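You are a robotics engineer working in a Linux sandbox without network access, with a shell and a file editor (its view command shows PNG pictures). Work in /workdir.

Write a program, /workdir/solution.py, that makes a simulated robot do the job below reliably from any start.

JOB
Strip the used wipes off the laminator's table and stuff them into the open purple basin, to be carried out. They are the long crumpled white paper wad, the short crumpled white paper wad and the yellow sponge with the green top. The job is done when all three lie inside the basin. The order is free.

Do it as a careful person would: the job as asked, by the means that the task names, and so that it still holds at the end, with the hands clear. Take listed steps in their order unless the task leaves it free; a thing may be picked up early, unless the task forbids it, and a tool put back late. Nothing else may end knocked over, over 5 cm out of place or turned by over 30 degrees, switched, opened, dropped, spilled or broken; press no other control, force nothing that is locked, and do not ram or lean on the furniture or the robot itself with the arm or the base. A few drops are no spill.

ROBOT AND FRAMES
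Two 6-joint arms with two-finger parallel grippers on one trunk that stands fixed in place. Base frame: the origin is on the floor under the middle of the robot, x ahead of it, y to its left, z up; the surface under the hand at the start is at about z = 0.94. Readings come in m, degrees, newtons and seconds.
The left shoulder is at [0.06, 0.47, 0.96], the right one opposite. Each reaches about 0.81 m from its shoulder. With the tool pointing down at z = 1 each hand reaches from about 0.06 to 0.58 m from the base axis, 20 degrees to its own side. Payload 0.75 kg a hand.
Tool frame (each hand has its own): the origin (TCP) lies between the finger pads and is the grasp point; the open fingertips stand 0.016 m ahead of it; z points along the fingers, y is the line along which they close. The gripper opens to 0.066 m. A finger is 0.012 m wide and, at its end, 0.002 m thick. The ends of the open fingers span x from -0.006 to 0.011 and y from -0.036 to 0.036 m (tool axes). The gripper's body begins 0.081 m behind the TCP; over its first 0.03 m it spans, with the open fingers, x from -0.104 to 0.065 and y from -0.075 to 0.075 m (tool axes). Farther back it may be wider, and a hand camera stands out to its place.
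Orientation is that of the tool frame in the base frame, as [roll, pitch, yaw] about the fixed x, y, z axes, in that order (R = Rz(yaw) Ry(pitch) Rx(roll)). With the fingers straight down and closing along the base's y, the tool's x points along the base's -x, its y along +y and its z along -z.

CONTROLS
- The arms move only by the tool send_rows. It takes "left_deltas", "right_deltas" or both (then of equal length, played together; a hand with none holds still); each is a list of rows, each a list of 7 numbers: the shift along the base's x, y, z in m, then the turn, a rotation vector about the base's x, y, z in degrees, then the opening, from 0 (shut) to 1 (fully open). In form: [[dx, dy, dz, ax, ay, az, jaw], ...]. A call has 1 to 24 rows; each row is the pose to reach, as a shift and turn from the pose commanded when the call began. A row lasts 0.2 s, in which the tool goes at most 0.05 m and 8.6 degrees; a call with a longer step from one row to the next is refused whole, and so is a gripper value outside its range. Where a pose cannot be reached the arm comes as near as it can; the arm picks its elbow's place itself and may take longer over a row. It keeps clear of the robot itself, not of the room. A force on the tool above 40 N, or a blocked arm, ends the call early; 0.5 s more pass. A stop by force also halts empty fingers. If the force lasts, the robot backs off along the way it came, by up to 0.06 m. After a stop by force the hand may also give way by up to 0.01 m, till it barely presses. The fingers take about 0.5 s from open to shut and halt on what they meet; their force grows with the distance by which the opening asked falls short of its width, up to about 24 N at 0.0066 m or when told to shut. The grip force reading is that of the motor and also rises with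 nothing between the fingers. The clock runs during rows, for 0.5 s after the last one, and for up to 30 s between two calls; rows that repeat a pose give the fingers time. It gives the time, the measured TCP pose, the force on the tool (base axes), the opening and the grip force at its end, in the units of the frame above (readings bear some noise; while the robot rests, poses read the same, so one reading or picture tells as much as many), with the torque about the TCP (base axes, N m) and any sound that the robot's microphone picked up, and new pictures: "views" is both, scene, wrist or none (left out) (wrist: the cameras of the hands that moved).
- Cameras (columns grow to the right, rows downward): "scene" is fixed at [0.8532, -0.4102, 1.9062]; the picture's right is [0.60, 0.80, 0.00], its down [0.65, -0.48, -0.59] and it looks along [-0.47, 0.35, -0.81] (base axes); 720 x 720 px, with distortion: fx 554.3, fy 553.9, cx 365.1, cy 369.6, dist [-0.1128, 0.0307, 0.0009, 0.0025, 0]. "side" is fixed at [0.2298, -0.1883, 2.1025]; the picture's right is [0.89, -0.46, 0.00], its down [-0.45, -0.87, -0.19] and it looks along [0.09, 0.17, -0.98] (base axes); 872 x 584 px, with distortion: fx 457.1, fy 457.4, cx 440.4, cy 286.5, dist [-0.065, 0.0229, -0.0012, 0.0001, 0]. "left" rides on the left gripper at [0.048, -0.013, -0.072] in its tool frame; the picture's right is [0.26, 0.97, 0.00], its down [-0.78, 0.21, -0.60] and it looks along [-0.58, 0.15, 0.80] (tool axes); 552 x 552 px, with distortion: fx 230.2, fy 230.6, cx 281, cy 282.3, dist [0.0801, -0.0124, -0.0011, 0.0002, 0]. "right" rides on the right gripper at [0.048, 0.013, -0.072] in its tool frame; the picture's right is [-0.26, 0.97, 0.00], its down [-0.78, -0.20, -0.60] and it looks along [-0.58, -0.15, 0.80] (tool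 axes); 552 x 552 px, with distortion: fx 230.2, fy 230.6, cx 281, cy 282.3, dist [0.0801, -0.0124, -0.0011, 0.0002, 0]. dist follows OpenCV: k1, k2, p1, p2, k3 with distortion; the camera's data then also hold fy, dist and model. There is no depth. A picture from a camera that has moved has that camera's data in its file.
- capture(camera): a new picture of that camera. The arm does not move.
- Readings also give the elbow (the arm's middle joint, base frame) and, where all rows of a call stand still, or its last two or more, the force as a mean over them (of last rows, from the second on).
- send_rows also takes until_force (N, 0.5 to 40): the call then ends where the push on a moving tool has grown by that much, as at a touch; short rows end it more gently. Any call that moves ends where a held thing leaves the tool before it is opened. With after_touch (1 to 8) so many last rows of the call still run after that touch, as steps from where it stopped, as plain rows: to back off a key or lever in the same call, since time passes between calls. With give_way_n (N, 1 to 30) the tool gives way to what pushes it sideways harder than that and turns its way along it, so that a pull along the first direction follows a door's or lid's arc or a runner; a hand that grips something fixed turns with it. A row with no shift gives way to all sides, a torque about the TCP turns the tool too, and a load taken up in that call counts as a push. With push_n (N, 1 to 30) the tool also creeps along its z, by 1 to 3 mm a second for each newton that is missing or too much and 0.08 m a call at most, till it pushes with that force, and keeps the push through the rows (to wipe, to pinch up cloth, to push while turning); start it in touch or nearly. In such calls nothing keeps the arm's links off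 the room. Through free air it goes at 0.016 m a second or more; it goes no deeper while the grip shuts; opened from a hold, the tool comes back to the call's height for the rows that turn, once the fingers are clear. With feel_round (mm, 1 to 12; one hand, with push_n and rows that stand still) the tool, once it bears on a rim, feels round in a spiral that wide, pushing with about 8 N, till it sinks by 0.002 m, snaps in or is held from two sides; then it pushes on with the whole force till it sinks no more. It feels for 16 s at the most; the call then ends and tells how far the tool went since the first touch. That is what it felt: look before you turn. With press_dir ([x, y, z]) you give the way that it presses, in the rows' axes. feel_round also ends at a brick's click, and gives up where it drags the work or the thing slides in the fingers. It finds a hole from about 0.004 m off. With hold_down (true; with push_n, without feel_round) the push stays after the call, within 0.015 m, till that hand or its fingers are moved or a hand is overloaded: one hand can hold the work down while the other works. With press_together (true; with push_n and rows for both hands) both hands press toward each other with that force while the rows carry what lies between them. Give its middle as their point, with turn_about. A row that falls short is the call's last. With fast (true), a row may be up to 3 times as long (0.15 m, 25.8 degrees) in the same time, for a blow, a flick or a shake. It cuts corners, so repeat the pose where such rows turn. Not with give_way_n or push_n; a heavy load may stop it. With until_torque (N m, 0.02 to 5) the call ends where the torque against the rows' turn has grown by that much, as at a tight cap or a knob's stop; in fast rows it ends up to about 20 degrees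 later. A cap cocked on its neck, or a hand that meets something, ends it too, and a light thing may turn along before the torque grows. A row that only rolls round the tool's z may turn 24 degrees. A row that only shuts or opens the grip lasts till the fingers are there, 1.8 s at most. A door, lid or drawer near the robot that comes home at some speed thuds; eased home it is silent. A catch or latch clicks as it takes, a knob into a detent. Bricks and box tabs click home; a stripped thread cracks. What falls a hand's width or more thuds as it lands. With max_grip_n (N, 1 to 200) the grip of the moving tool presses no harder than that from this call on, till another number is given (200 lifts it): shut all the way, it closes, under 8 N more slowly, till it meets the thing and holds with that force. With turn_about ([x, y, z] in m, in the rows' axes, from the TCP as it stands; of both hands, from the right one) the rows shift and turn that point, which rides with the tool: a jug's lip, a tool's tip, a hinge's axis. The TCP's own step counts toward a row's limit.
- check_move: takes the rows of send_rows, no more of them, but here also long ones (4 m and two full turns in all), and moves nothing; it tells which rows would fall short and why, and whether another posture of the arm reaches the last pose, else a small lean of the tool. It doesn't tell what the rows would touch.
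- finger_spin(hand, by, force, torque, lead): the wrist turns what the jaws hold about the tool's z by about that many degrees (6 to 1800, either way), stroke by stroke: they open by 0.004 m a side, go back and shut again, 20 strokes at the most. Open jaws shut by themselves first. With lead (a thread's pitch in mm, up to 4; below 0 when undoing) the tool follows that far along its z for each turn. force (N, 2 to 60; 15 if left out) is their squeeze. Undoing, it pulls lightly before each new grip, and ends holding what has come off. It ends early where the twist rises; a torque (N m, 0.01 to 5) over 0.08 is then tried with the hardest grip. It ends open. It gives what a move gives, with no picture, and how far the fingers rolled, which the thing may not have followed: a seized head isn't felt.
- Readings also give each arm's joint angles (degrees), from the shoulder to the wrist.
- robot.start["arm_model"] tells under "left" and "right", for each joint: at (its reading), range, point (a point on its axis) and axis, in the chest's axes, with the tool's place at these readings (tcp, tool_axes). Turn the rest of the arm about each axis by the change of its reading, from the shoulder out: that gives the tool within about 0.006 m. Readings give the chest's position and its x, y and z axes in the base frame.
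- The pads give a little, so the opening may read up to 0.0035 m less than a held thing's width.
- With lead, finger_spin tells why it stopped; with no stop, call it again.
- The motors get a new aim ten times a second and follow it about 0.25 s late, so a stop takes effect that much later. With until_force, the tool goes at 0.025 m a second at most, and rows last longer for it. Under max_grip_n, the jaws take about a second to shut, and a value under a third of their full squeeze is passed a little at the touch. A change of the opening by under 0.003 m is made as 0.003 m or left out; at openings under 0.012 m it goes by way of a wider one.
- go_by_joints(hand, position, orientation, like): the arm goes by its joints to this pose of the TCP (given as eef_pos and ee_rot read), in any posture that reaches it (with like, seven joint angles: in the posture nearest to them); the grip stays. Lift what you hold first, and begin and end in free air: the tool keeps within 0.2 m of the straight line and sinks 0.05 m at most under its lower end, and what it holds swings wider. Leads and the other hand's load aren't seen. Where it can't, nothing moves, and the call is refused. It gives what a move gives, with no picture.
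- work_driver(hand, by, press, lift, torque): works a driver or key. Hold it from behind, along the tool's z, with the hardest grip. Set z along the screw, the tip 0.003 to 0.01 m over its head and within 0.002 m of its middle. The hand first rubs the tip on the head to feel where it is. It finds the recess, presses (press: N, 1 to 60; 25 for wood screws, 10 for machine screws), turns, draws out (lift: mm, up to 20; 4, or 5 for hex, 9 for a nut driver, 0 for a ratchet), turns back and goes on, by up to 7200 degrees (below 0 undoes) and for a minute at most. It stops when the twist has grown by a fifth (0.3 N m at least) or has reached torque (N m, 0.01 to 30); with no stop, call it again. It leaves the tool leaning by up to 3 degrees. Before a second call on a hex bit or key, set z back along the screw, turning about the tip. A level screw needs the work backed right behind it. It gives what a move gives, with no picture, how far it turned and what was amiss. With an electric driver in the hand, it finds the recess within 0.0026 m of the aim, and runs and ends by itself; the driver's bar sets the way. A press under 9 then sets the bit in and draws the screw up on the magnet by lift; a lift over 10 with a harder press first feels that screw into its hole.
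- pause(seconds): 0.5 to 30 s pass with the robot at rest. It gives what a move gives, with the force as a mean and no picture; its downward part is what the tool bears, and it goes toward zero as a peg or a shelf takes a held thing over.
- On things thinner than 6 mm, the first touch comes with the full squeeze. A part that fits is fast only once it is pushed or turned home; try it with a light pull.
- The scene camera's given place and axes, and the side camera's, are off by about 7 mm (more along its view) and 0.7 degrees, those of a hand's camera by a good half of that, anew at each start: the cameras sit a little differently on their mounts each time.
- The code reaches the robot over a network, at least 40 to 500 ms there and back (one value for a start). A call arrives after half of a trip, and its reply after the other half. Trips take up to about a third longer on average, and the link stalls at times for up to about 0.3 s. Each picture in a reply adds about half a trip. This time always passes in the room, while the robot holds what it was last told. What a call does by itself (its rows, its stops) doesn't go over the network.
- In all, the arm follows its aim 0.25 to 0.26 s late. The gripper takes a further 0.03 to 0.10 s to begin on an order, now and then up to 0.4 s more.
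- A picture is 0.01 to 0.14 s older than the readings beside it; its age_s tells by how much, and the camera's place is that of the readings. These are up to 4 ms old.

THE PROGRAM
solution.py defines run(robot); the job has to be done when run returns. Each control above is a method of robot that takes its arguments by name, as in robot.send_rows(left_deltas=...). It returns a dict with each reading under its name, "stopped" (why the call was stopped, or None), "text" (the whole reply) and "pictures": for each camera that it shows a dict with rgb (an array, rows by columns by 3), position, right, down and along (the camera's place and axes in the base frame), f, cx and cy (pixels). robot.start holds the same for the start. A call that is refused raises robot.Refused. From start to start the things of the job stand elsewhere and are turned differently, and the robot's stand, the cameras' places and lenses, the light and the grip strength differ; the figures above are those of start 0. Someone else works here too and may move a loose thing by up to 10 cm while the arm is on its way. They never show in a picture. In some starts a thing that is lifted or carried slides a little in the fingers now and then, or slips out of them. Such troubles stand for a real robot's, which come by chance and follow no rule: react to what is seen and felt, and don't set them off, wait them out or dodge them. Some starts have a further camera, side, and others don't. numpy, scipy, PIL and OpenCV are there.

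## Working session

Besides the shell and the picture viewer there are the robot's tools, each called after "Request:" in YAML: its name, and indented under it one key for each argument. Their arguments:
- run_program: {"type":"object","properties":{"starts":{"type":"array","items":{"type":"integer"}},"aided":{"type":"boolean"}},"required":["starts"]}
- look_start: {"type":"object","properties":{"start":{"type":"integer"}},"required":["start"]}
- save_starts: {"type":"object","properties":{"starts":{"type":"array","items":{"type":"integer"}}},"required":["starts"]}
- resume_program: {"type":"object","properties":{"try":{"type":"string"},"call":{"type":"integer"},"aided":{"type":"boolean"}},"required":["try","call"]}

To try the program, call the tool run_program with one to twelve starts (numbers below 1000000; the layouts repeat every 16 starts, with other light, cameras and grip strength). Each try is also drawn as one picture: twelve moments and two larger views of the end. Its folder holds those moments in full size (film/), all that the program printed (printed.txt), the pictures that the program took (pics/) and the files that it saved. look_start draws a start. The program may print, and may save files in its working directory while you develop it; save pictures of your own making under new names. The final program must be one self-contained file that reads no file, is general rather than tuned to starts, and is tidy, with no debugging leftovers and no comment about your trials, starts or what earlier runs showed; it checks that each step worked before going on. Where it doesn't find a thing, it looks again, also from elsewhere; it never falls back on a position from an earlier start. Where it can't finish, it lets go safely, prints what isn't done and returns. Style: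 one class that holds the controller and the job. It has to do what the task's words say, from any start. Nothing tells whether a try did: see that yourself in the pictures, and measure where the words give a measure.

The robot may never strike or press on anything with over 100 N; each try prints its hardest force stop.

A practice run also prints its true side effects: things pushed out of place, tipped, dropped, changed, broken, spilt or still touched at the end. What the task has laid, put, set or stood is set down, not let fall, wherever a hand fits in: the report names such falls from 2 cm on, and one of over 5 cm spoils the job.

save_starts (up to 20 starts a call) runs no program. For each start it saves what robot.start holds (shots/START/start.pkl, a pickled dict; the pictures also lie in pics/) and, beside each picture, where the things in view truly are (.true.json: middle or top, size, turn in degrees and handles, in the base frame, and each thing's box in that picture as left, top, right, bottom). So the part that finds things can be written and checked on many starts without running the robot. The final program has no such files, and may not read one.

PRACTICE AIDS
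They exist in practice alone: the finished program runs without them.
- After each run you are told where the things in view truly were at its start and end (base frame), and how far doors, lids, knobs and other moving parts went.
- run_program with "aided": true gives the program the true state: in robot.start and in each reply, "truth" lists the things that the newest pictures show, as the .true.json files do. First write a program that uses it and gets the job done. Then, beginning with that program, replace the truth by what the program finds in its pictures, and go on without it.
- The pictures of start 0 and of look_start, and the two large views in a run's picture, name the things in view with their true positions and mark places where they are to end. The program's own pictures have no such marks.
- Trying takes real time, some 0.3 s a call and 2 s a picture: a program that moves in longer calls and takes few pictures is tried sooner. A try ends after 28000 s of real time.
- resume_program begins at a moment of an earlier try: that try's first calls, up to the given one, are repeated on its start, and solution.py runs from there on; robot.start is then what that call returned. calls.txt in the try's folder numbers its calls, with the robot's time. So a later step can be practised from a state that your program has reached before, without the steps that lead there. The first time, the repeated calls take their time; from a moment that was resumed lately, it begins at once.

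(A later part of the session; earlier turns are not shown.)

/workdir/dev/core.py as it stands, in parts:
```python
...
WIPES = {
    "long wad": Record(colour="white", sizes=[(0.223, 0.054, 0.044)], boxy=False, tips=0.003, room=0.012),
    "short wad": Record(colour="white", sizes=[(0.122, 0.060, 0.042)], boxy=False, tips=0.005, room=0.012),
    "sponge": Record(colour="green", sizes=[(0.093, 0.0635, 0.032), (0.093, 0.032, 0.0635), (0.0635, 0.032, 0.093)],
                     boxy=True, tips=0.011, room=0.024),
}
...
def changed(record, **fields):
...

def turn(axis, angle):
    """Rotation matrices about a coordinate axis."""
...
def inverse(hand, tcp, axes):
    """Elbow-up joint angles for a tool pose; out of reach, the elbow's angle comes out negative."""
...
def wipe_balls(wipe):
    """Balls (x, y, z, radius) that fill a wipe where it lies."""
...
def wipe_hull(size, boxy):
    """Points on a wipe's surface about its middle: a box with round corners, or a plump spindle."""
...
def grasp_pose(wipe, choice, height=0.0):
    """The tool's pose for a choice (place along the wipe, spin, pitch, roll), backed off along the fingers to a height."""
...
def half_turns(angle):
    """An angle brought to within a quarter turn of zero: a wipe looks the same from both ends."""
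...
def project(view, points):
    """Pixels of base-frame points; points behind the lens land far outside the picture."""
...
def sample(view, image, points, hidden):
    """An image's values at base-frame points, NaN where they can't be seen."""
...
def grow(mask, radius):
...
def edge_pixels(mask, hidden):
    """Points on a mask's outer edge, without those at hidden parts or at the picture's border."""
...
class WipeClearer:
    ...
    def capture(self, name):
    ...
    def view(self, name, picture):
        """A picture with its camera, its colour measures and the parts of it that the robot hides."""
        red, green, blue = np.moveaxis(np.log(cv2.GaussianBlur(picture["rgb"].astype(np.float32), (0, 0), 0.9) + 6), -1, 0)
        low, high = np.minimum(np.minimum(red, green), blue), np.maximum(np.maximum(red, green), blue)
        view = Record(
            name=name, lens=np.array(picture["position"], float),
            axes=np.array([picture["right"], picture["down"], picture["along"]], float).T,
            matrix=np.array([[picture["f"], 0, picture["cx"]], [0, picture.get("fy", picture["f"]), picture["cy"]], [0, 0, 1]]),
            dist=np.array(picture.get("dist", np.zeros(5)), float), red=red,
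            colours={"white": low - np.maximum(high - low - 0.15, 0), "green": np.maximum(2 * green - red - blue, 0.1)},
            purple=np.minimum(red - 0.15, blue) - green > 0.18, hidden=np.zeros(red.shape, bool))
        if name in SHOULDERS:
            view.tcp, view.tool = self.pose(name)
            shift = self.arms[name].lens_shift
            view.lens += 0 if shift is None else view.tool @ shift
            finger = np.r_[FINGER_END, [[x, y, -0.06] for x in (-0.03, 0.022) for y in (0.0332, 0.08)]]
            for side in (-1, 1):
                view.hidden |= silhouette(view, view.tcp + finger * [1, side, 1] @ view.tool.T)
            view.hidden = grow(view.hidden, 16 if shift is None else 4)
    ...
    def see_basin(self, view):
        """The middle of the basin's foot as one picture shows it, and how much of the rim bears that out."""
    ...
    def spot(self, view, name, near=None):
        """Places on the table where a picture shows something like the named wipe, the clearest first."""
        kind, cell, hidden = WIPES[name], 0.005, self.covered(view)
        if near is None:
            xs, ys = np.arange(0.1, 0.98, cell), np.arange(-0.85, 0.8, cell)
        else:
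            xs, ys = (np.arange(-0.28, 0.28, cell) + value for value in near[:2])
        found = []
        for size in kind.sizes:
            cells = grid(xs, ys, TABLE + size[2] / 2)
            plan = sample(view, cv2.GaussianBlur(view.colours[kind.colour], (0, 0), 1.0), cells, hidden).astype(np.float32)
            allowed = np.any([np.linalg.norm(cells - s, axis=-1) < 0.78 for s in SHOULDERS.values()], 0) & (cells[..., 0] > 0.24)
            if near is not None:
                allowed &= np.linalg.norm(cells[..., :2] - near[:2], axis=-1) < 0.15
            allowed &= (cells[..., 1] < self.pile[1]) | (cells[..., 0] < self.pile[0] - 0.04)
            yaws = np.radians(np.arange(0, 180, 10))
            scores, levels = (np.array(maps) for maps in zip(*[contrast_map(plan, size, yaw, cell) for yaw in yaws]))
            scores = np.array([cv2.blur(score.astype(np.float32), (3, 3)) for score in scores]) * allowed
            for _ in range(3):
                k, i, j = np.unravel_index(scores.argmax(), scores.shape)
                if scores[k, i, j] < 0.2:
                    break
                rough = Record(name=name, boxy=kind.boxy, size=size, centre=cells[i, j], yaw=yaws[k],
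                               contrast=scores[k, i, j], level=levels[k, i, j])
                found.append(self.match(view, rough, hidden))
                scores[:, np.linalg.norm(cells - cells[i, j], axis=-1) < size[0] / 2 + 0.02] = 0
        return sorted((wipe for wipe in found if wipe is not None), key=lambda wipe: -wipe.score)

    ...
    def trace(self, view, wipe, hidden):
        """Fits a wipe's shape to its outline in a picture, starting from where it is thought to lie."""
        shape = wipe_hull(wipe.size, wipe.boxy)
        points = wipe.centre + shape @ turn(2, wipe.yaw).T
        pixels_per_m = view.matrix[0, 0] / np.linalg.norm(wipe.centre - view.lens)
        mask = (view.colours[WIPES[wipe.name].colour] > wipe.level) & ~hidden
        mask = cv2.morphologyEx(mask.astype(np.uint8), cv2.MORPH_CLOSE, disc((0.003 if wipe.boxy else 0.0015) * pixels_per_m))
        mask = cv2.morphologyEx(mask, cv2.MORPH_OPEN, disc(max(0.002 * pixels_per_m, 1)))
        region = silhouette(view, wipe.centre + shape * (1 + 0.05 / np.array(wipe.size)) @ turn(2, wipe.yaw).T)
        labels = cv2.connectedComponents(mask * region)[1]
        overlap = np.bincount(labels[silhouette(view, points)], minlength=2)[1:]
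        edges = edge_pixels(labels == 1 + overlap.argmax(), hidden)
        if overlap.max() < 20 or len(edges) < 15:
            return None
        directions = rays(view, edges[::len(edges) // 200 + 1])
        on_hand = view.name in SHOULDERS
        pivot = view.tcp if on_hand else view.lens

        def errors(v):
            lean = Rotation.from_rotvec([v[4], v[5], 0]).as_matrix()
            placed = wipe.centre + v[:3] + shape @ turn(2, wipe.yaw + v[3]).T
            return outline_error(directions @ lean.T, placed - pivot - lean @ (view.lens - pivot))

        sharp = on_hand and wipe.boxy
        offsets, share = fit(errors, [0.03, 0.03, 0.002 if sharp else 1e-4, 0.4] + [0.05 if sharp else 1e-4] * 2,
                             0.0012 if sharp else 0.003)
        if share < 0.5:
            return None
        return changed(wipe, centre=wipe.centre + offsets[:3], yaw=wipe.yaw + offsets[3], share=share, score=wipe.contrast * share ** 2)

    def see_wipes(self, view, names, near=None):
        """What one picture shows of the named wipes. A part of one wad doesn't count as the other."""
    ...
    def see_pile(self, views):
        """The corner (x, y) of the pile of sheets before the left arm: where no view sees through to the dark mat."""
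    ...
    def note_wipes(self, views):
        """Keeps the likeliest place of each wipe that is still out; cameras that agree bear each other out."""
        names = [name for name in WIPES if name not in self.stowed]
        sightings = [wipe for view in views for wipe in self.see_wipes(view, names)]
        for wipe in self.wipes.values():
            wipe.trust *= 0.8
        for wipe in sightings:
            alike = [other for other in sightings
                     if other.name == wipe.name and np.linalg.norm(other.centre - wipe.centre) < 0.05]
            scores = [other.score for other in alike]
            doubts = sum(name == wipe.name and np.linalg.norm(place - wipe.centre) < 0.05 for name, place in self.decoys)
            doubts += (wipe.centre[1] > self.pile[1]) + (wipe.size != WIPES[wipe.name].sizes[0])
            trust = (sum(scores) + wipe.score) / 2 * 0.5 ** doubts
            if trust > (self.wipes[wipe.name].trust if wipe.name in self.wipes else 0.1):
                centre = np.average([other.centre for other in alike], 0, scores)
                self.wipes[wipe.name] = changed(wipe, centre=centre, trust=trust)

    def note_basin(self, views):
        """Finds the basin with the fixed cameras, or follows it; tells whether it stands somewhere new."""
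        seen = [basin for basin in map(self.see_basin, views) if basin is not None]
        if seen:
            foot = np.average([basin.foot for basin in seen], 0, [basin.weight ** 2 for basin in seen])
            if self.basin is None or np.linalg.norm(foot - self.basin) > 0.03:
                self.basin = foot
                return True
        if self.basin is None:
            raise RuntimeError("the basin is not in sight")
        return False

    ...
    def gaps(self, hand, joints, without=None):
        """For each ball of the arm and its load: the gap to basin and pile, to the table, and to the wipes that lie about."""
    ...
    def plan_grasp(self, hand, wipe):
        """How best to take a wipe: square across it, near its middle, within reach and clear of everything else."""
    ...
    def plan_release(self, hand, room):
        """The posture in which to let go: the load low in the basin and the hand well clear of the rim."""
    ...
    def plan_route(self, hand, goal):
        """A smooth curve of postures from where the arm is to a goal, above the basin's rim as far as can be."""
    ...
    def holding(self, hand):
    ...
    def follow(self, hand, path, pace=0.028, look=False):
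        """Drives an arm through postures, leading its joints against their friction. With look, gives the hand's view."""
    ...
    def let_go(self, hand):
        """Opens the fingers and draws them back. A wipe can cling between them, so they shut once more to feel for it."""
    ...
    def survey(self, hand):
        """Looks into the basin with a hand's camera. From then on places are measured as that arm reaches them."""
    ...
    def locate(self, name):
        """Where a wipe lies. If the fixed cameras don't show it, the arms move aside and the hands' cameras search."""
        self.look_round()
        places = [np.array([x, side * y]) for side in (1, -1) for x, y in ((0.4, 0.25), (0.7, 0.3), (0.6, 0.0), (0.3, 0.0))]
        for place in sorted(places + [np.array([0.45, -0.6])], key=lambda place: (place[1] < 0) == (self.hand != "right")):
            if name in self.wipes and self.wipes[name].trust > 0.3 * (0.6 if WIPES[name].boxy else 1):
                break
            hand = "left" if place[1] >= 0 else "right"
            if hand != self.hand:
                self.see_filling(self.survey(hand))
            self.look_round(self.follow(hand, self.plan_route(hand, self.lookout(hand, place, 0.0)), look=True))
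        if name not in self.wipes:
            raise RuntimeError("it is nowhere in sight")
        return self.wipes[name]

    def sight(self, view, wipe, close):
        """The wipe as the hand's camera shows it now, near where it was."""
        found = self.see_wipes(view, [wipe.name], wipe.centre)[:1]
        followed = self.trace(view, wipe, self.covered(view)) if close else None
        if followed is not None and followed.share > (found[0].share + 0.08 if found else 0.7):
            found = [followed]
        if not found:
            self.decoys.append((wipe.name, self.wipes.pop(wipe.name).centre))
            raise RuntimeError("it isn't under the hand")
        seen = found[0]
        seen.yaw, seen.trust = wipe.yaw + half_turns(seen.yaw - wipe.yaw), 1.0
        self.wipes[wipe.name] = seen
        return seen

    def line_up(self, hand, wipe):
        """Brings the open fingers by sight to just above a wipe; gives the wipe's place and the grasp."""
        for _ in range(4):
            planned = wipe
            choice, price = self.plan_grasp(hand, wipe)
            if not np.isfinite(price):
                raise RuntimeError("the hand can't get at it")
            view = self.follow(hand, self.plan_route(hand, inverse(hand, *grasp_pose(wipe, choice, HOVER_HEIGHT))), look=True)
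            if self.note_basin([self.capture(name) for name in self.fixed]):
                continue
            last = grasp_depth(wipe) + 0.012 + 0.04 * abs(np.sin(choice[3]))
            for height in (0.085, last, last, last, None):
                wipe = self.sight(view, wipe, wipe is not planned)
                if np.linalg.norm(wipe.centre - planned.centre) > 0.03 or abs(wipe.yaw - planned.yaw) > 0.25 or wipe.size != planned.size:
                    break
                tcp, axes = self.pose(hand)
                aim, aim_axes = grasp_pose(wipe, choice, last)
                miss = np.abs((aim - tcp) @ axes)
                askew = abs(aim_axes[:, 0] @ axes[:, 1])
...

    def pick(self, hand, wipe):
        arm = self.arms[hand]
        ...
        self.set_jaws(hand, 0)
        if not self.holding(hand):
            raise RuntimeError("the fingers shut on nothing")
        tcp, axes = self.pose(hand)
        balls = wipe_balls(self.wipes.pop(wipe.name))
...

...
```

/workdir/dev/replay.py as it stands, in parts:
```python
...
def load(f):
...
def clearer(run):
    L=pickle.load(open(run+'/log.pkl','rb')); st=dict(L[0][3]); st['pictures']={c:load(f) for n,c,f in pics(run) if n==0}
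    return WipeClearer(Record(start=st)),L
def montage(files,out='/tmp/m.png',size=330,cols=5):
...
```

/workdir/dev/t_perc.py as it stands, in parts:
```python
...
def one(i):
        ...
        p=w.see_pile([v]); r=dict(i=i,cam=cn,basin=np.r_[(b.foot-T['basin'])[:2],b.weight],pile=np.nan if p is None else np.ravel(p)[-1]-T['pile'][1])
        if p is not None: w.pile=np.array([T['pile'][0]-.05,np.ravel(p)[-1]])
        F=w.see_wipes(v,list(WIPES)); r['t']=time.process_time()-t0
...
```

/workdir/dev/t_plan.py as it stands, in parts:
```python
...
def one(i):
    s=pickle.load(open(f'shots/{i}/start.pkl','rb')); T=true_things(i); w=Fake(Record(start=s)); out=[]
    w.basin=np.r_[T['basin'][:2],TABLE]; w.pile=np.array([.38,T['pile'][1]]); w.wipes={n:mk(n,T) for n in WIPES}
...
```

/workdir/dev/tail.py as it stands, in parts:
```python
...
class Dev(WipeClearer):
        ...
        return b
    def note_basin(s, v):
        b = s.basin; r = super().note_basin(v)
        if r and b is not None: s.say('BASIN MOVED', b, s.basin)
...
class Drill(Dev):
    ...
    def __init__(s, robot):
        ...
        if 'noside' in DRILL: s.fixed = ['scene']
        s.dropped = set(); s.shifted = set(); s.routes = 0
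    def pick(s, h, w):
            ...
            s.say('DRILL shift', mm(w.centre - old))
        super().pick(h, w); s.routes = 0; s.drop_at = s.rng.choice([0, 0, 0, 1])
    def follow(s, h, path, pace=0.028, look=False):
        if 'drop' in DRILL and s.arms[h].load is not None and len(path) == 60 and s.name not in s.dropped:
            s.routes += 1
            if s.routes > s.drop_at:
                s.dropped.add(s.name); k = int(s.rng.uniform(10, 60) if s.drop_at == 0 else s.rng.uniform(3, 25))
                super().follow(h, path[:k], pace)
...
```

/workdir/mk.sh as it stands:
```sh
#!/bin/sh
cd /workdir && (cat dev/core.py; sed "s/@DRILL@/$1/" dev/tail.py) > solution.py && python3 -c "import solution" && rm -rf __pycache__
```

View /tmp/m.png

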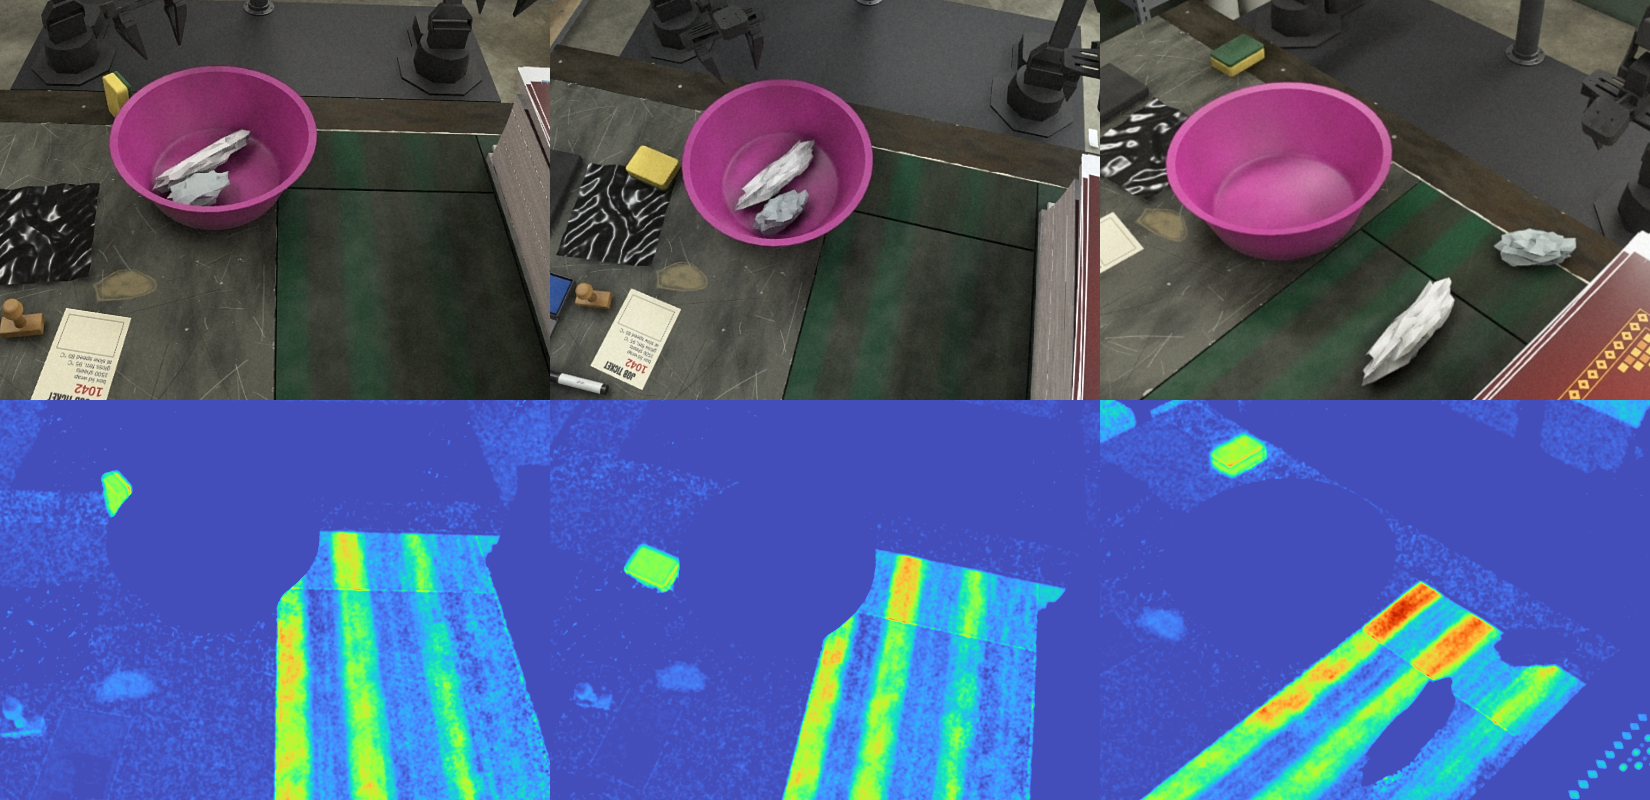

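```bash
cd /workdir && python3 - <<'E'
s=open('dev/core.py').read()
def rep(a,b,n=1):
    global s
    assert s.count(a)==n,(a,s.count(a)); s=s.replace(a,b)
rep('''            purple=np.minimum(red - 0.15, blue) - green > 0.18, hidden=np.zeros(red.shape, bool))''',
'''            purple=np.minimum(red - 0.15, blue) - green > 0.18, yellow=np.minimum(red, green) - blue > 0.4,
            hidden=np.zeros(red.shape, bool))''')
rep('''        edges = edge_pixels(labels == 1 + overlap.argmax(), hidden)
''','''        blob = labels == 1 + overlap.argmax()
        edges = edge_pixels(blob, hidden)
''')
rep('''        return changed(wipe, centre=wipe.centre + offsets[:3], yaw=wipe.yaw + offsets[3], share=share, score=wipe.contrast * share ** 2)''',
'''        like_belt = wipe.boxy and view.yellow[blob].mean() < 0.02  # The belt has green stripes, but no yellow.
        return changed(wipe, centre=wipe.centre + offsets[:3], yaw=wipe.yaw + offsets[3], share=share,
                       score=wipe.contrast * share ** 2 * (0.3 if like_belt else 1))''')
open('dev/core.py','w').write(s)
t=open('dev/t_perc.py').read()
t=t.replace("if p is not None: w.pile=np.array([T['pile'][0]-.05,np.ravel(p)[-1]])","w.pile=np.array([.38,.4 if p is None else p])")
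open('dev/t_perc.py','w').write(t)
E
time python3 dev/t_perc.py
```

```text
time 2.0150410987142853
basin [-0.019 -0.008 -0.001  0.007  0.021] [-0.021 -0.007  0.     0.006  0.025] [0.683 1.276 1.495 1.5   1.5  ]
pile [-0.015 -0.015 -0.005  0.005  0.015  0.015  0.025] [(25, 'scene', np.float64(0.025)), (26, 'scene', np.float64(0.025)), (35, 'side', np.float64(0.025)), (700006, 'scene', np.float64(0.025)), (800007, 'scene', nan)]
long wad
   [-0.022 -0.015  0.001  0.015  0.021]
   [-0.024 -0.017 -0.003  0.01   0.019]
   [-2.41  -1.194  0.036  1.495  3.153]
   [0.339 0.789 1.008 1.173 1.235]
   [0.601 0.887 0.935 0.964 0.987]
   [0.054 0.054 0.054 0.054 0.054]
  missed [(5, 'scene')]
  false 88 [(23, 'scene', [0.35, 0.58], 0.83), (24, 'scene', [0.57, -0.8], 0.66), (24, 'scene', [0.62, -0.69], 0.62), (26, 'side', [0.28, 0.1], 0.62), (44, 'scene', [0.25, 0.5], 0.56), (45, 'side', [0.3, 0.44], 0.55), (27, 'scene', [0.43, 0.3], 0.54), (46, 'side', [0.28, 0.46], 0.52)]
short wad
   [-0.028 -0.017 -0.001  0.014  0.02 ]
   [-0.027 -0.014 -0.     0.011  0.02 ]
   [-0.887 -0.206  2.781  5.315  6.433]
   [0.232 0.589 0.972 1.324 1.39 ]
   [0.63  0.775 0.977 1.    1.   ]
   [0.06 0.06 0.06 0.06 0.06]
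  missed [(5, 'scene'), (27, 'scene'), (1000, 'side'), (60005, 'side'), (800007, 'scene')]
  false 41 [(700006, 'side', [0.79, -0.22], 0.68), (15, 'scene', [0.8, -0.27], 0.65), (5, 'scene', [0.28, -0.77], 0.57), (31, 'scene', [0.78, -0.23], 0.54), (10, 'side', [0.28, 0.48], 0.52), (19, 'scene', [0.29, 0.51], 0.5), (46, 'side', [0.28, 0.2], 0.49), (20, 'scene', [0.31, -0.07], 0.47)]
sponge
   [-0.026 -0.018 -0.002  0.011  0.023]
   [-0.025 -0.018 -0.003  0.011  0.029]
   [-5.102 -1.784  0.358  4.643  7.793]
   [0.159 0.237 0.564 0.785 0.827]
   [0.912 0.96  1.    1.    1.   ]
   [0.032 0.064 0.064 0.064 0.064]
  missed [(24, 'scene'), (44, 'scene')]
  false 245 [(40, 'side', [0.4, 0.18], 0.21), (1000, 'side', [0.41, 0.17], 0.21), (8, 'side', [0.39, 0.16], 0.2), (20, 'side', [0.45, 0.14], 0.19), (35, 'side', [0.39, 0.1], 0.19), (19, 'side', [0.4, 0.07], 0.17), (18, 'scene', [0.4, 0.13], 0.16), (33, 'scene', [0.45, 0.11], 0.16)]
real	1m55.560s
user	3m44.326s
sys	0m2.046s
```

```bash
cd /workdir && cat > dev/t_false.py <<'E'
import sys; sys.path.insert(0,'dev')
from replay import *
ims=[]
for a in sys.argv[1:]:
    i,cn=a.split(':'); s=pickle.load(open(f'shots/{i}/start.pkl','rb')); w=WipeClearer(Record(start=s))
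    v=w.view(cn,s['pictures'][cn]); w.basin=w.see_basin(v).foot; p=w.see_pile([v]); w.pile=np.array([.38,.4 if p is None else p])
    im=s['pictures'][cn]['rgb'][...,::-1].copy(); im[v.hidden]=im[v.hidden]*.7+[60,0,0]
    for f in w.see_wipes(v,list(WIPES)):
        if f.score<.2: continue
        P=project(v,f.centre+wipe_hull(f.size,f.boxy)@turn(2,f.yaw).T); cv2.polylines(im,[cv2.convexHull(P.astype(np.int32))],True,(0,0,255),1)
        cv2.putText(im,f'{f.name[:2]} {f.contrast:.2f} {f.share:.2f}',tuple(int(x) for x in P.min(0)),0,.55,(0,255,255),1)
    cv2.putText(im,a,(5,20),0,.7,(255,255,0),2); ims.append(im)
montage(ims,size=600,cols=3)
E
python3 dev/t_false.py 24:scene 44:scene 5:scene 27:scene 800007:scene 15:scene
```

```text
(no output)
```

View /tmp/m.png

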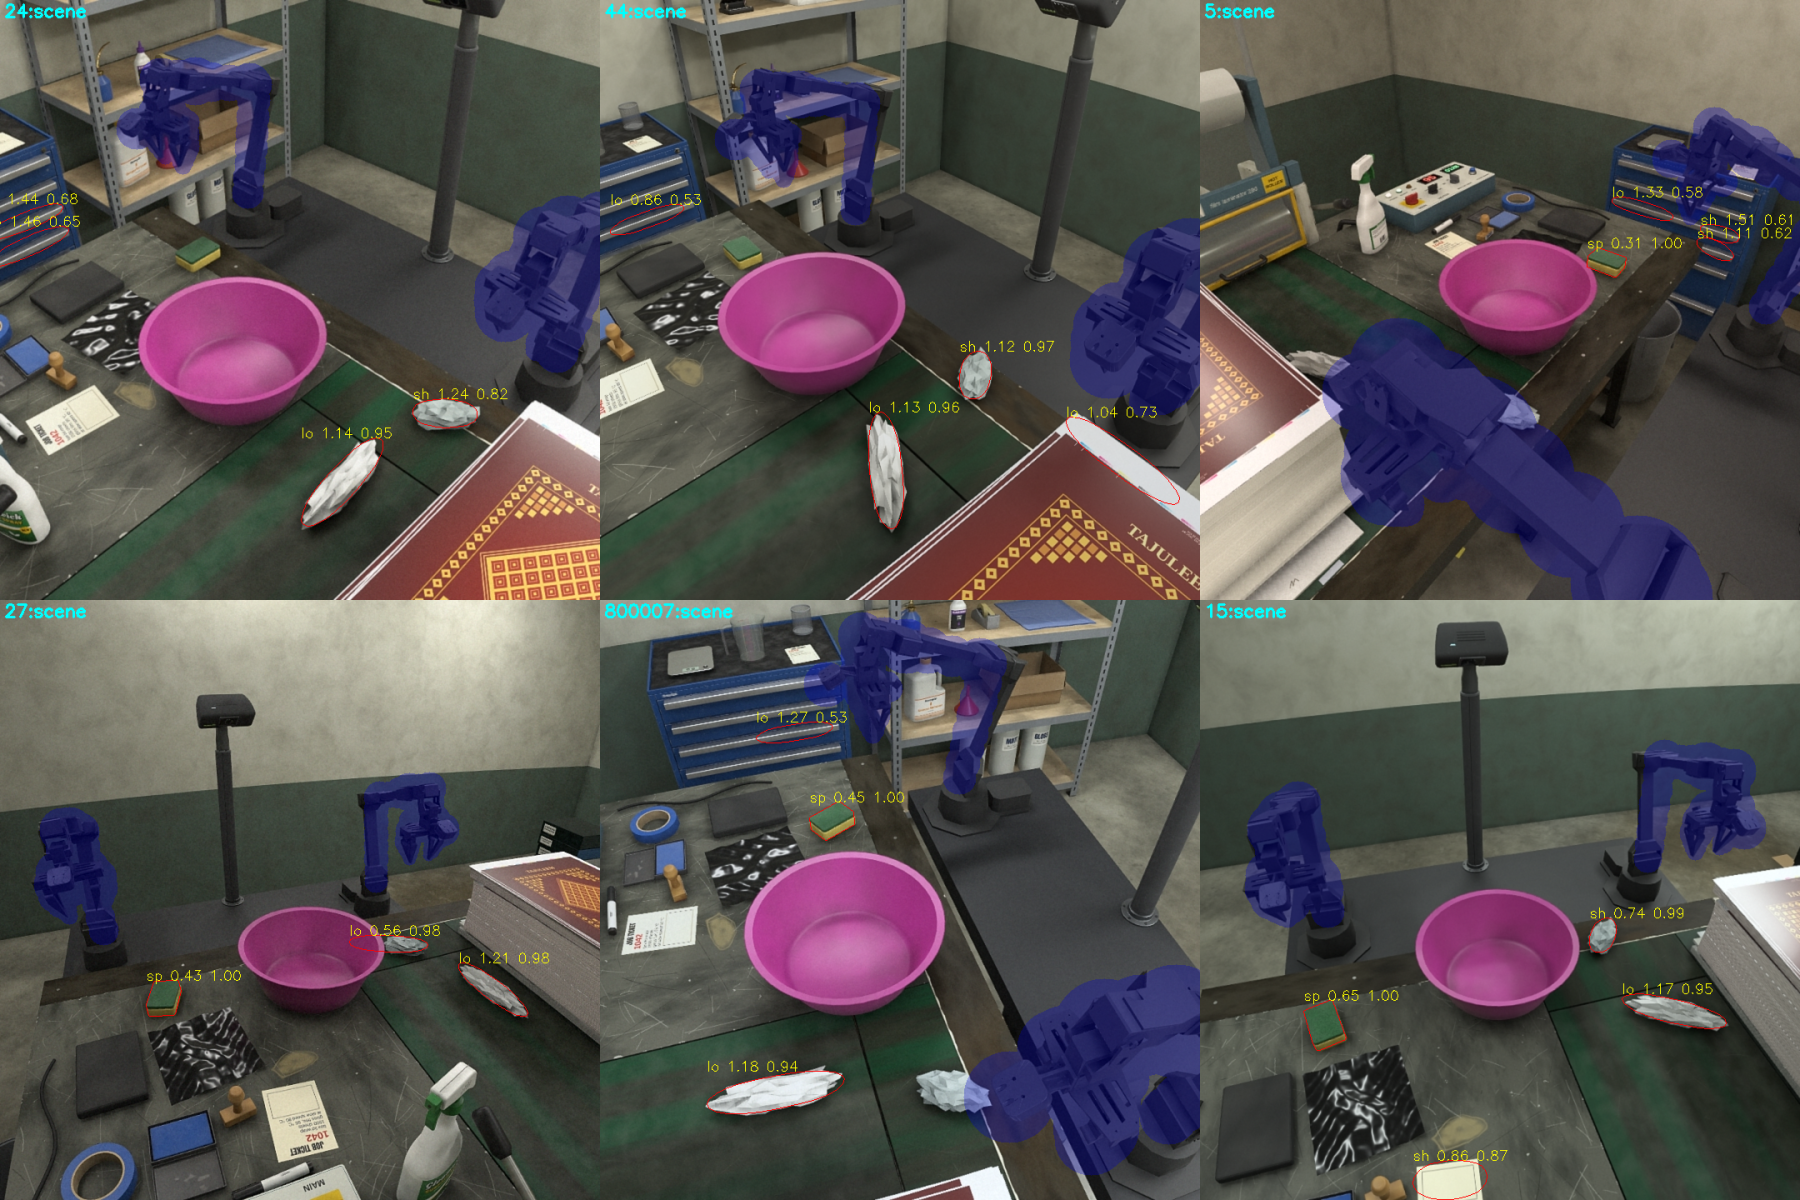

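```bash
cd /workdir && python3 - <<'E'
s=open('dev/core.py').read()
def rep(a,b,n=1):
    global s
    assert s.count(a)==n,(a,s.count(a)); s=s.replace(a,b)
rep('''        like_belt = wipe.boxy and view.yellow[blob].mean() < 0.02  # The belt has green stripes, but no yellow.
        return changed(wipe, centre=wipe.centre + offsets[:3], yaw=wipe.yaw + offsets[3], share=share,
                       score=wipe.contrast * share ** 2 * (0.3 if like_belt else 1))''',
'''        in_sight = np.isfinite(sample(view, mask, points, hidden)).mean()
        return changed(wipe, centre=wipe.centre + offsets[:3], yaw=wipe.yaw + offsets[3], share=share,
                       score=min(wipe.contrast, 1) * share ** 3 * (0.4 + 0.6 * in_sight))''')
rep('''        blob = labels == 1 + overlap.argmax()
        edges = edge_pixels(blob, hidden)
''','''        edges = edge_pixels(labels == 1 + overlap.argmax(), hidden)
''')
rep('yellow=np.minimum(red, green) - blue > 0.4','yellow=np.minimum(red, green) - blue > 0.35')
rep('''            yaws = np.radians(np.arange(0, 180, 10))
''','''            if kind.boxy and near is None:  # The belt has green stripes too, but no yellow.
                allowed = allowed * np.where(grow(sample(view, grow(view.yellow, 1), cells, hidden) > 0, 0.06 / cell), 1, 0.4)
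            yaws = np.radians(np.arange(0, 180, 10))
''')
open('dev/core.py','w').write(s)
E
time python3 dev/t_perc.py
```

```text
time 0.9869061815535717
basin [-0.019 -0.008 -0.001  0.007  0.021] [-0.021 -0.007  0.     0.006  0.025] [0.683 1.276 1.495 1.5   1.5  ]
pile [-0.015 -0.015 -0.005  0.005  0.015  0.015  0.025] [(25, 'scene', np.float64(0.025)), (26, 'scene', np.float64(0.025)), (35, 'side', np.float64(0.025)), (700006, 'scene', np.float64(0.025)), (800007, 'scene', nan)]
long wad
   [-0.022 -0.015  0.001  0.015  0.021]
   [-0.024 -0.017 -0.003  0.01   0.019]
   [-2.41  -1.194  0.036  1.495  3.153]
   [0.193 0.66  0.818 0.895 0.961]
   [0.601 0.887 0.935 0.964 0.987]
   [0.054 0.054 0.054 0.054 0.054]
  missed [(5, 'scene')]
  false 87 [(23, 'scene', [0.35, 0.58], 0.5), (26, 'side', [0.28, 0.1], 0.49), (45, 'side', [0.3, 0.44], 0.45), (27, 'scene', [0.43, 0.3], 0.44), (5, 'side', [0.28, 0.46], 0.39), (44, 'scene', [0.25, 0.5], 0.39), (46, 'side', [0.28, 0.46], 0.38), (33, 'side', [0.29, 0.21], 0.37)]
short wad
   [-0.028 -0.017 -0.001  0.014  0.02 ]
   [-0.027 -0.014 -0.     0.011  0.02 ]
   [-0.887 -0.206  2.781  5.315  6.433]
   [0.146 0.439 0.864 1.    1.   ]
   [0.63  0.775 0.977 1.    1.   ]
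   [0.06 0.06 0.06 0.06 0.06]
  missed [(5, 'scene'), (27, 'scene'), (1000, 'side'), (60005, 'side'), (800007, 'scene')]
  false 42 [(700006, 'side', [0.79, -0.22], 0.61), (15, 'scene', [0.8, -0.27], 0.56), (31, 'scene', [0.78, -0.23], 0.42), (10, 'side', [0.28, 0.48], 0.41), (46, 'side', [0.28, 0.2], 0.35), (29, 'side', [0.27, 0.45], 0.3), (31, 'scene', [0.38, 0.4], 0.3), (20, 'scene', [0.31, -0.07], 0.28)]
sponge
   [-0.026 -0.018 -0.002  0.011  0.023]
   [-0.042 -0.018 -0.003  0.011  0.029]
   [-5.102 -1.781  0.295  4.532  7.793]
   [0.287 0.339 0.686 0.807 0.827]
   [0.912 0.973 1.    1.    1.   ]
   [0.032 0.064 0.064 0.064 0.064]
  missed []
  false 47 [(30, 'side', [0.45, 0.24], 0.38), (31, 'side', [0.4, 0.14], 0.27), (40, 'side', [0.4, 0.18], 0.26), (1000, 'side', [0.41, 0.17], 0.25), (7, 'side', [0.41, 0.24], 0.23), (8, 'side', [0.39, 0.16], 0.23), (30, 'side', [0.45, 0.37], 0.23), (40, 'side', [0.4, 0.29], 0.23)]
real	0m56.383s
user	1m49.967s
sys	0m1.201s
```

```bash
cd /workdir && python3 - <<'E'
s=open('dev/core.py').read()
def rep(a,b,n=1):
    global s
    assert s.count(a)==n,(a,s.count(a)); s=s.replace(a,b)
rep('''            doubts += (wipe.centre[1] > self.pile[1]) + (wipe.size != WIPES[wipe.name].sizes[0])
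''','''            doubts += wipe.centre[1] > self.pile[1]
''')
rep('''self.wipes[name].trust > 0.3 * (0.6 if WIPES[name].boxy else 1):''','''self.wipes[name].trust > (0.25 if WIPES[name].boxy else 0.4):''')
rep('''    def note_basin(self, views):
        """Finds the basin with the fixed cameras, or follows it; tells whether it stands somewhere new."""
        seen = [basin for basin in map(self.see_basin, views) if basin is not None]''','''    def note_basin(self, views=None, tolerance=0.03):
        """Finds the basin with the fixed cameras, or follows it; tells whether it stands somewhere new."""
        seen = [basin for basin in map(self.see_basin, views or map(self.capture, self.fixed)) if basin is not None]''')
rep('np.linalg.norm(foot - self.basin) > 0.03','np.linalg.norm(foot - self.basin) > tolerance')
rep('self.note_basin([self.capture(name) for name in self.fixed])','self.note_basin()',2)
rep('''        self.survey(hand)
        self.follow(hand, self.plan_route(hand, self.plan_release(hand, WIPES[name].room)), pace=0.016)
        self.let_go(hand)
''','''        for _ in range(3):
            self.survey(hand)
            self.follow(hand, self.plan_route(hand, self.plan_release(hand, WIPES[name].room)), pace=0.016)
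            if not self.note_basin(tolerance=0.055):
                self.let_go(hand)
                return
        raise RuntimeError("the basin doesn't stay in place")
''')
rep('''        if not self.holding(hand):
            raise RuntimeError("the fingers shut on nothing")''','''        if not self.holding(hand):
            self.forget(wipe.name)
            raise RuntimeError("the fingers shut on nothing")''')
rep('''            self.decoys.append((wipe.name, self.wipes.pop(wipe.name).centre))
''','''            self.forget(wipe.name)
''')
rep('''    def note_basin(self, views=None''','''    def forget(self, name):
        """Drops a wipe's place, and doubts what is seen there from now on."""
        self.decoys.append((name, self.wipes.pop(name).centre))

    def note_basin(self, views=None''')
open('dev/core.py','w').write(s)
t=open('dev/tail.py').read()
t=t.replace('''    def note_basin(s, v):
        b = s.basin; r = super().note_basin(v)''','''    def note_basin(s, *a, **k):
        b = s.basin; r = super().note_basin(*a, **k)''')
open('dev/tail.py','w').write(t)
E
cat > dev/t_near.py <<'E'
import sys; sys.path.insert(0,'dev')
from replay import *
from multiprocessing import Pool
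s=pickle.load(open('shots/0/start.pkl','rb'))
def one(a):
    name,d,b=a; out=''
    w=WipeClearer(Record(start=s)); w.basin=np.array([.5,0,.94]); w.pile=np.array([.38,.49]); side=-1 if name=='sponge' else 1
    for rel in (0,45,90,135):
        k=WIPES[name]; z=k.sizes[0]; bb=np.radians(b)*side
        wipe=Record(name=name,boxy=k.boxy,size=z,centre=np.r_[w.basin[:2]+d*np.array([np.cos(bb),np.sin(bb)]),.94+z[2]/2],yaw=bb+np.radians(rel)*side)
        B=wipe_balls(wipe); 
        if (np.linalg.norm(B[:,:2]-w.basin[:2],axis=1)-B[:,3]).min()<.125: out+='        ---        |'; continue
        w.wipes={name:wipe}; h='right' if side<0 else 'left'; c,p=w.plan_grasp(h,wipe)
        g=w.gaps(h,inverse(h,*grasp_pose(wipe,c[None],np.linspace(0,.14,8)))).walls.min()
        out+=f' {p:5.1f} r{np.degrees(c[3]):3.0f} s{np.degrees(half_turns(c[1])):3.0f} {g*1000:3.0f}|'
    return f'{name:9s} d{d:.3f} b{b:3d} |'+out
if __name__=='__main__':
    print('\n'.join(Pool(2).map(one,[(n,d,b) for n in ('short wad','long wad','sponge') for d in (.17,.19,.21) for b in (50,90,130,160)])))
E
time python3 dev/t_near.py
```

```text
short wad d0.170 b 50 |        ---        |        ---        |   7.4 r-22 s-15   4|        ---        |
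short wad d0.170 b 90 |        ---        |        ---        |   6.2 r-32 s-15  17|        ---        |
short wad d0.170 b130 |        ---        |        ---        |   6.4 r-32 s-15  17|        ---        |
short wad d0.170 b160 |        ---        |        ---        |   6.4 r-32 s-16  18|        ---        |
short wad d0.190 b 50 |        ---        |   1.1 r  4 s  3  19|   3.1 r-20 s -9  14|  10.6 r-33 s-24   9|
short wad d0.190 b 90 |        ---        |   0.6 r -6 s  0  23|   3.3 r-28 s-10  21|   1.5 r 19 s  3  21|
short wad d0.190 b130 |        ---        |   0.7 r -6 s -0  23|   3.2 r-23 s -9  20|   0.7 r  6 s  0  23|
short wad d0.190 b160 |        ---        |   0.8 r -6 s -0  24|   3.1 r 22 s  9  20|   0.6 r  8 s  0  22|
short wad d0.210 b 50 |   4.5 r 32 s 11  15|   0.8 r  8 s  3  25|   1.4 r-13 s -5  22|   6.4 r-32 s-15  11|
short wad d0.210 b 90 |   0.4 r -1 s  0  27|   0.3 r -4 s  0  26|   1.6 r -8 s -6  18|   1.1 r 17 s  2  23|
short wad d0.210 b130 |   0.3 r  1 s  0  28|   0.4 r -4 s -0  26|   1.6 r-13 s -6  22|   0.4 r  4 s  0  26|
short wad d0.210 b160 |   0.3 r -1 s -0  27|   0.4 r -4 s -0  26|   1.6 r 13 s  6  22|   0.3 r  4 s -0  27|
long wad  d0.170 b 50 |        ---        |        ---        |   3.8 r-20 s -8  17|        ---        |
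long wad  d0.170 b 90 |        ---        |        ---        |   4.5 r-13 s -6  18|        ---        |
long wad  d0.170 b130 |        ---        |        ---        |   4.0 r-22 s -8  22|        ---        |
long wad  d0.170 b160 |        ---        |        ---        |   3.9 r 22 s  9  22|        ---        |
long wad  d0.190 b 50 |        ---        |        ---        |   2.0 r-14 s -6  22|        ---        |
long wad  d0.190 b 90 |        ---        |        ---        |   2.1 r-11 s -5  20|        ---        |
long wad  d0.190 b130 |        ---        |        ---        |   2.2 r-14 s -6  22|        ---        |
long wad  d0.190 b160 |        ---        |        ---        |   2.1 r 14 s  6  22|        ---        |
long wad  d0.210 b 50 |        ---        |   0.6 r  8 s  2  31|   1.0 r -7 s -3  23|   4.9 r-32 s -8  15|
long wad  d0.210 b 90 |        ---        |   0.2 r -2 s  0  28|   1.1 r -8 s -4  23|   1.1 r 17 s  2  23|
long wad  d0.210 b130 |        ---        |   0.3 r -3 s -0  28|   1.2 r -7 s -4  23|   0.3 r  3 s  0  28|
long wad  d0.210 b160 |        ---        |   0.4 r -3 s -0  28|   1.1 r  7 s  4  23|   0.2 r  3 s -0  28|
sponge    d0.170 b 50 |        ---        |        ---        |   9.8 r 20 s  7  12|        ---        |
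sponge    d0.170 b 90 |        ---        |        ---        |  13.2 r 30 s 10  16|        ---        |
sponge    d0.170 b130 |        ---        |        ---        |   9.9 r-20 s -7  12|        ---        |
sponge    d0.170 b160 |        ---        |        ---        |   9.9 r-20 s -7  12|        ---        |
sponge    d0.190 b 50 |  11.6 r-30 s -8  12|   0.9 r -4 s -1  25|   4.8 r 13 s  5  14|  24.2 r 34 s 15   3|
sponge    d0.190 b 90 |   0.5 r  0 s -0  26|   0.5 r  1 s  0  24|   5.1 r 11 s  4  12|   3.7 r-16 s -3  17|
sponge    d0.190 b130 |   0.4 r  0 s -0  25|   0.6 r  2 s  0  24|   5.0 r 13 s  5  14|   0.6 r -1 s -0  24|
sponge    d0.190 b160 |   0.5 r  0 s  0  26|   0.7 r  4 s  1  23|   4.9 r-13 s -5  14|   0.5 r -2 s -0  23|
sponge    d0.210 b 50 |  12.0 r-31 s -7  15|   1.1 r -6 s -2  37|   2.2 r  7 s  3  18|  16.1 r 32 s  0   2|
sponge    d0.210 b 90 |   0.3 r  0 s -0  28|   0.2 r  1 s -0  27|   2.2 r  7 s  3  18|   2.7 r-14 s -2  17|
sponge    d0.210 b130 |   0.2 r -0 s -0  28|   0.3 r  1 s  0  27|   2.3 r  7 s  3  18|   0.3 r -1 s -0  27|
sponge    d0.210 b160 |   0.3 r  0 s  0  28|   0.4 r  2 s  0  25|   2.3 r -7 s -3  18|   0.2 r -1 s -0  27|
real	0m11.075s
user	0m16.706s
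sys	0m2.281s
```

```bash
cd /workdir && python3 - <<'E'
t=open('dev/tail.py').read()
t=t.replace("s.drop_at = s.rng.choice([0, 0, 0, 1])","s.drop_at = 0")
t=t.replace("len(path) == 60 and s.name not in s.dropped:","len(path) == 60 and s.dropped.count(s.name) < 2:")
t=t.replace("s.dropped = set();","s.dropped = [];").replace("s.dropped.add(s.name); k = int(s.rng.uniform(10, 60)","s.dropped.append(s.name); k = int(s.rng.uniform(10, 45)")
open('dev/tail.py','w').write(t)
E
./mk.sh "noside drop shift"
```

```text
(no output)
```

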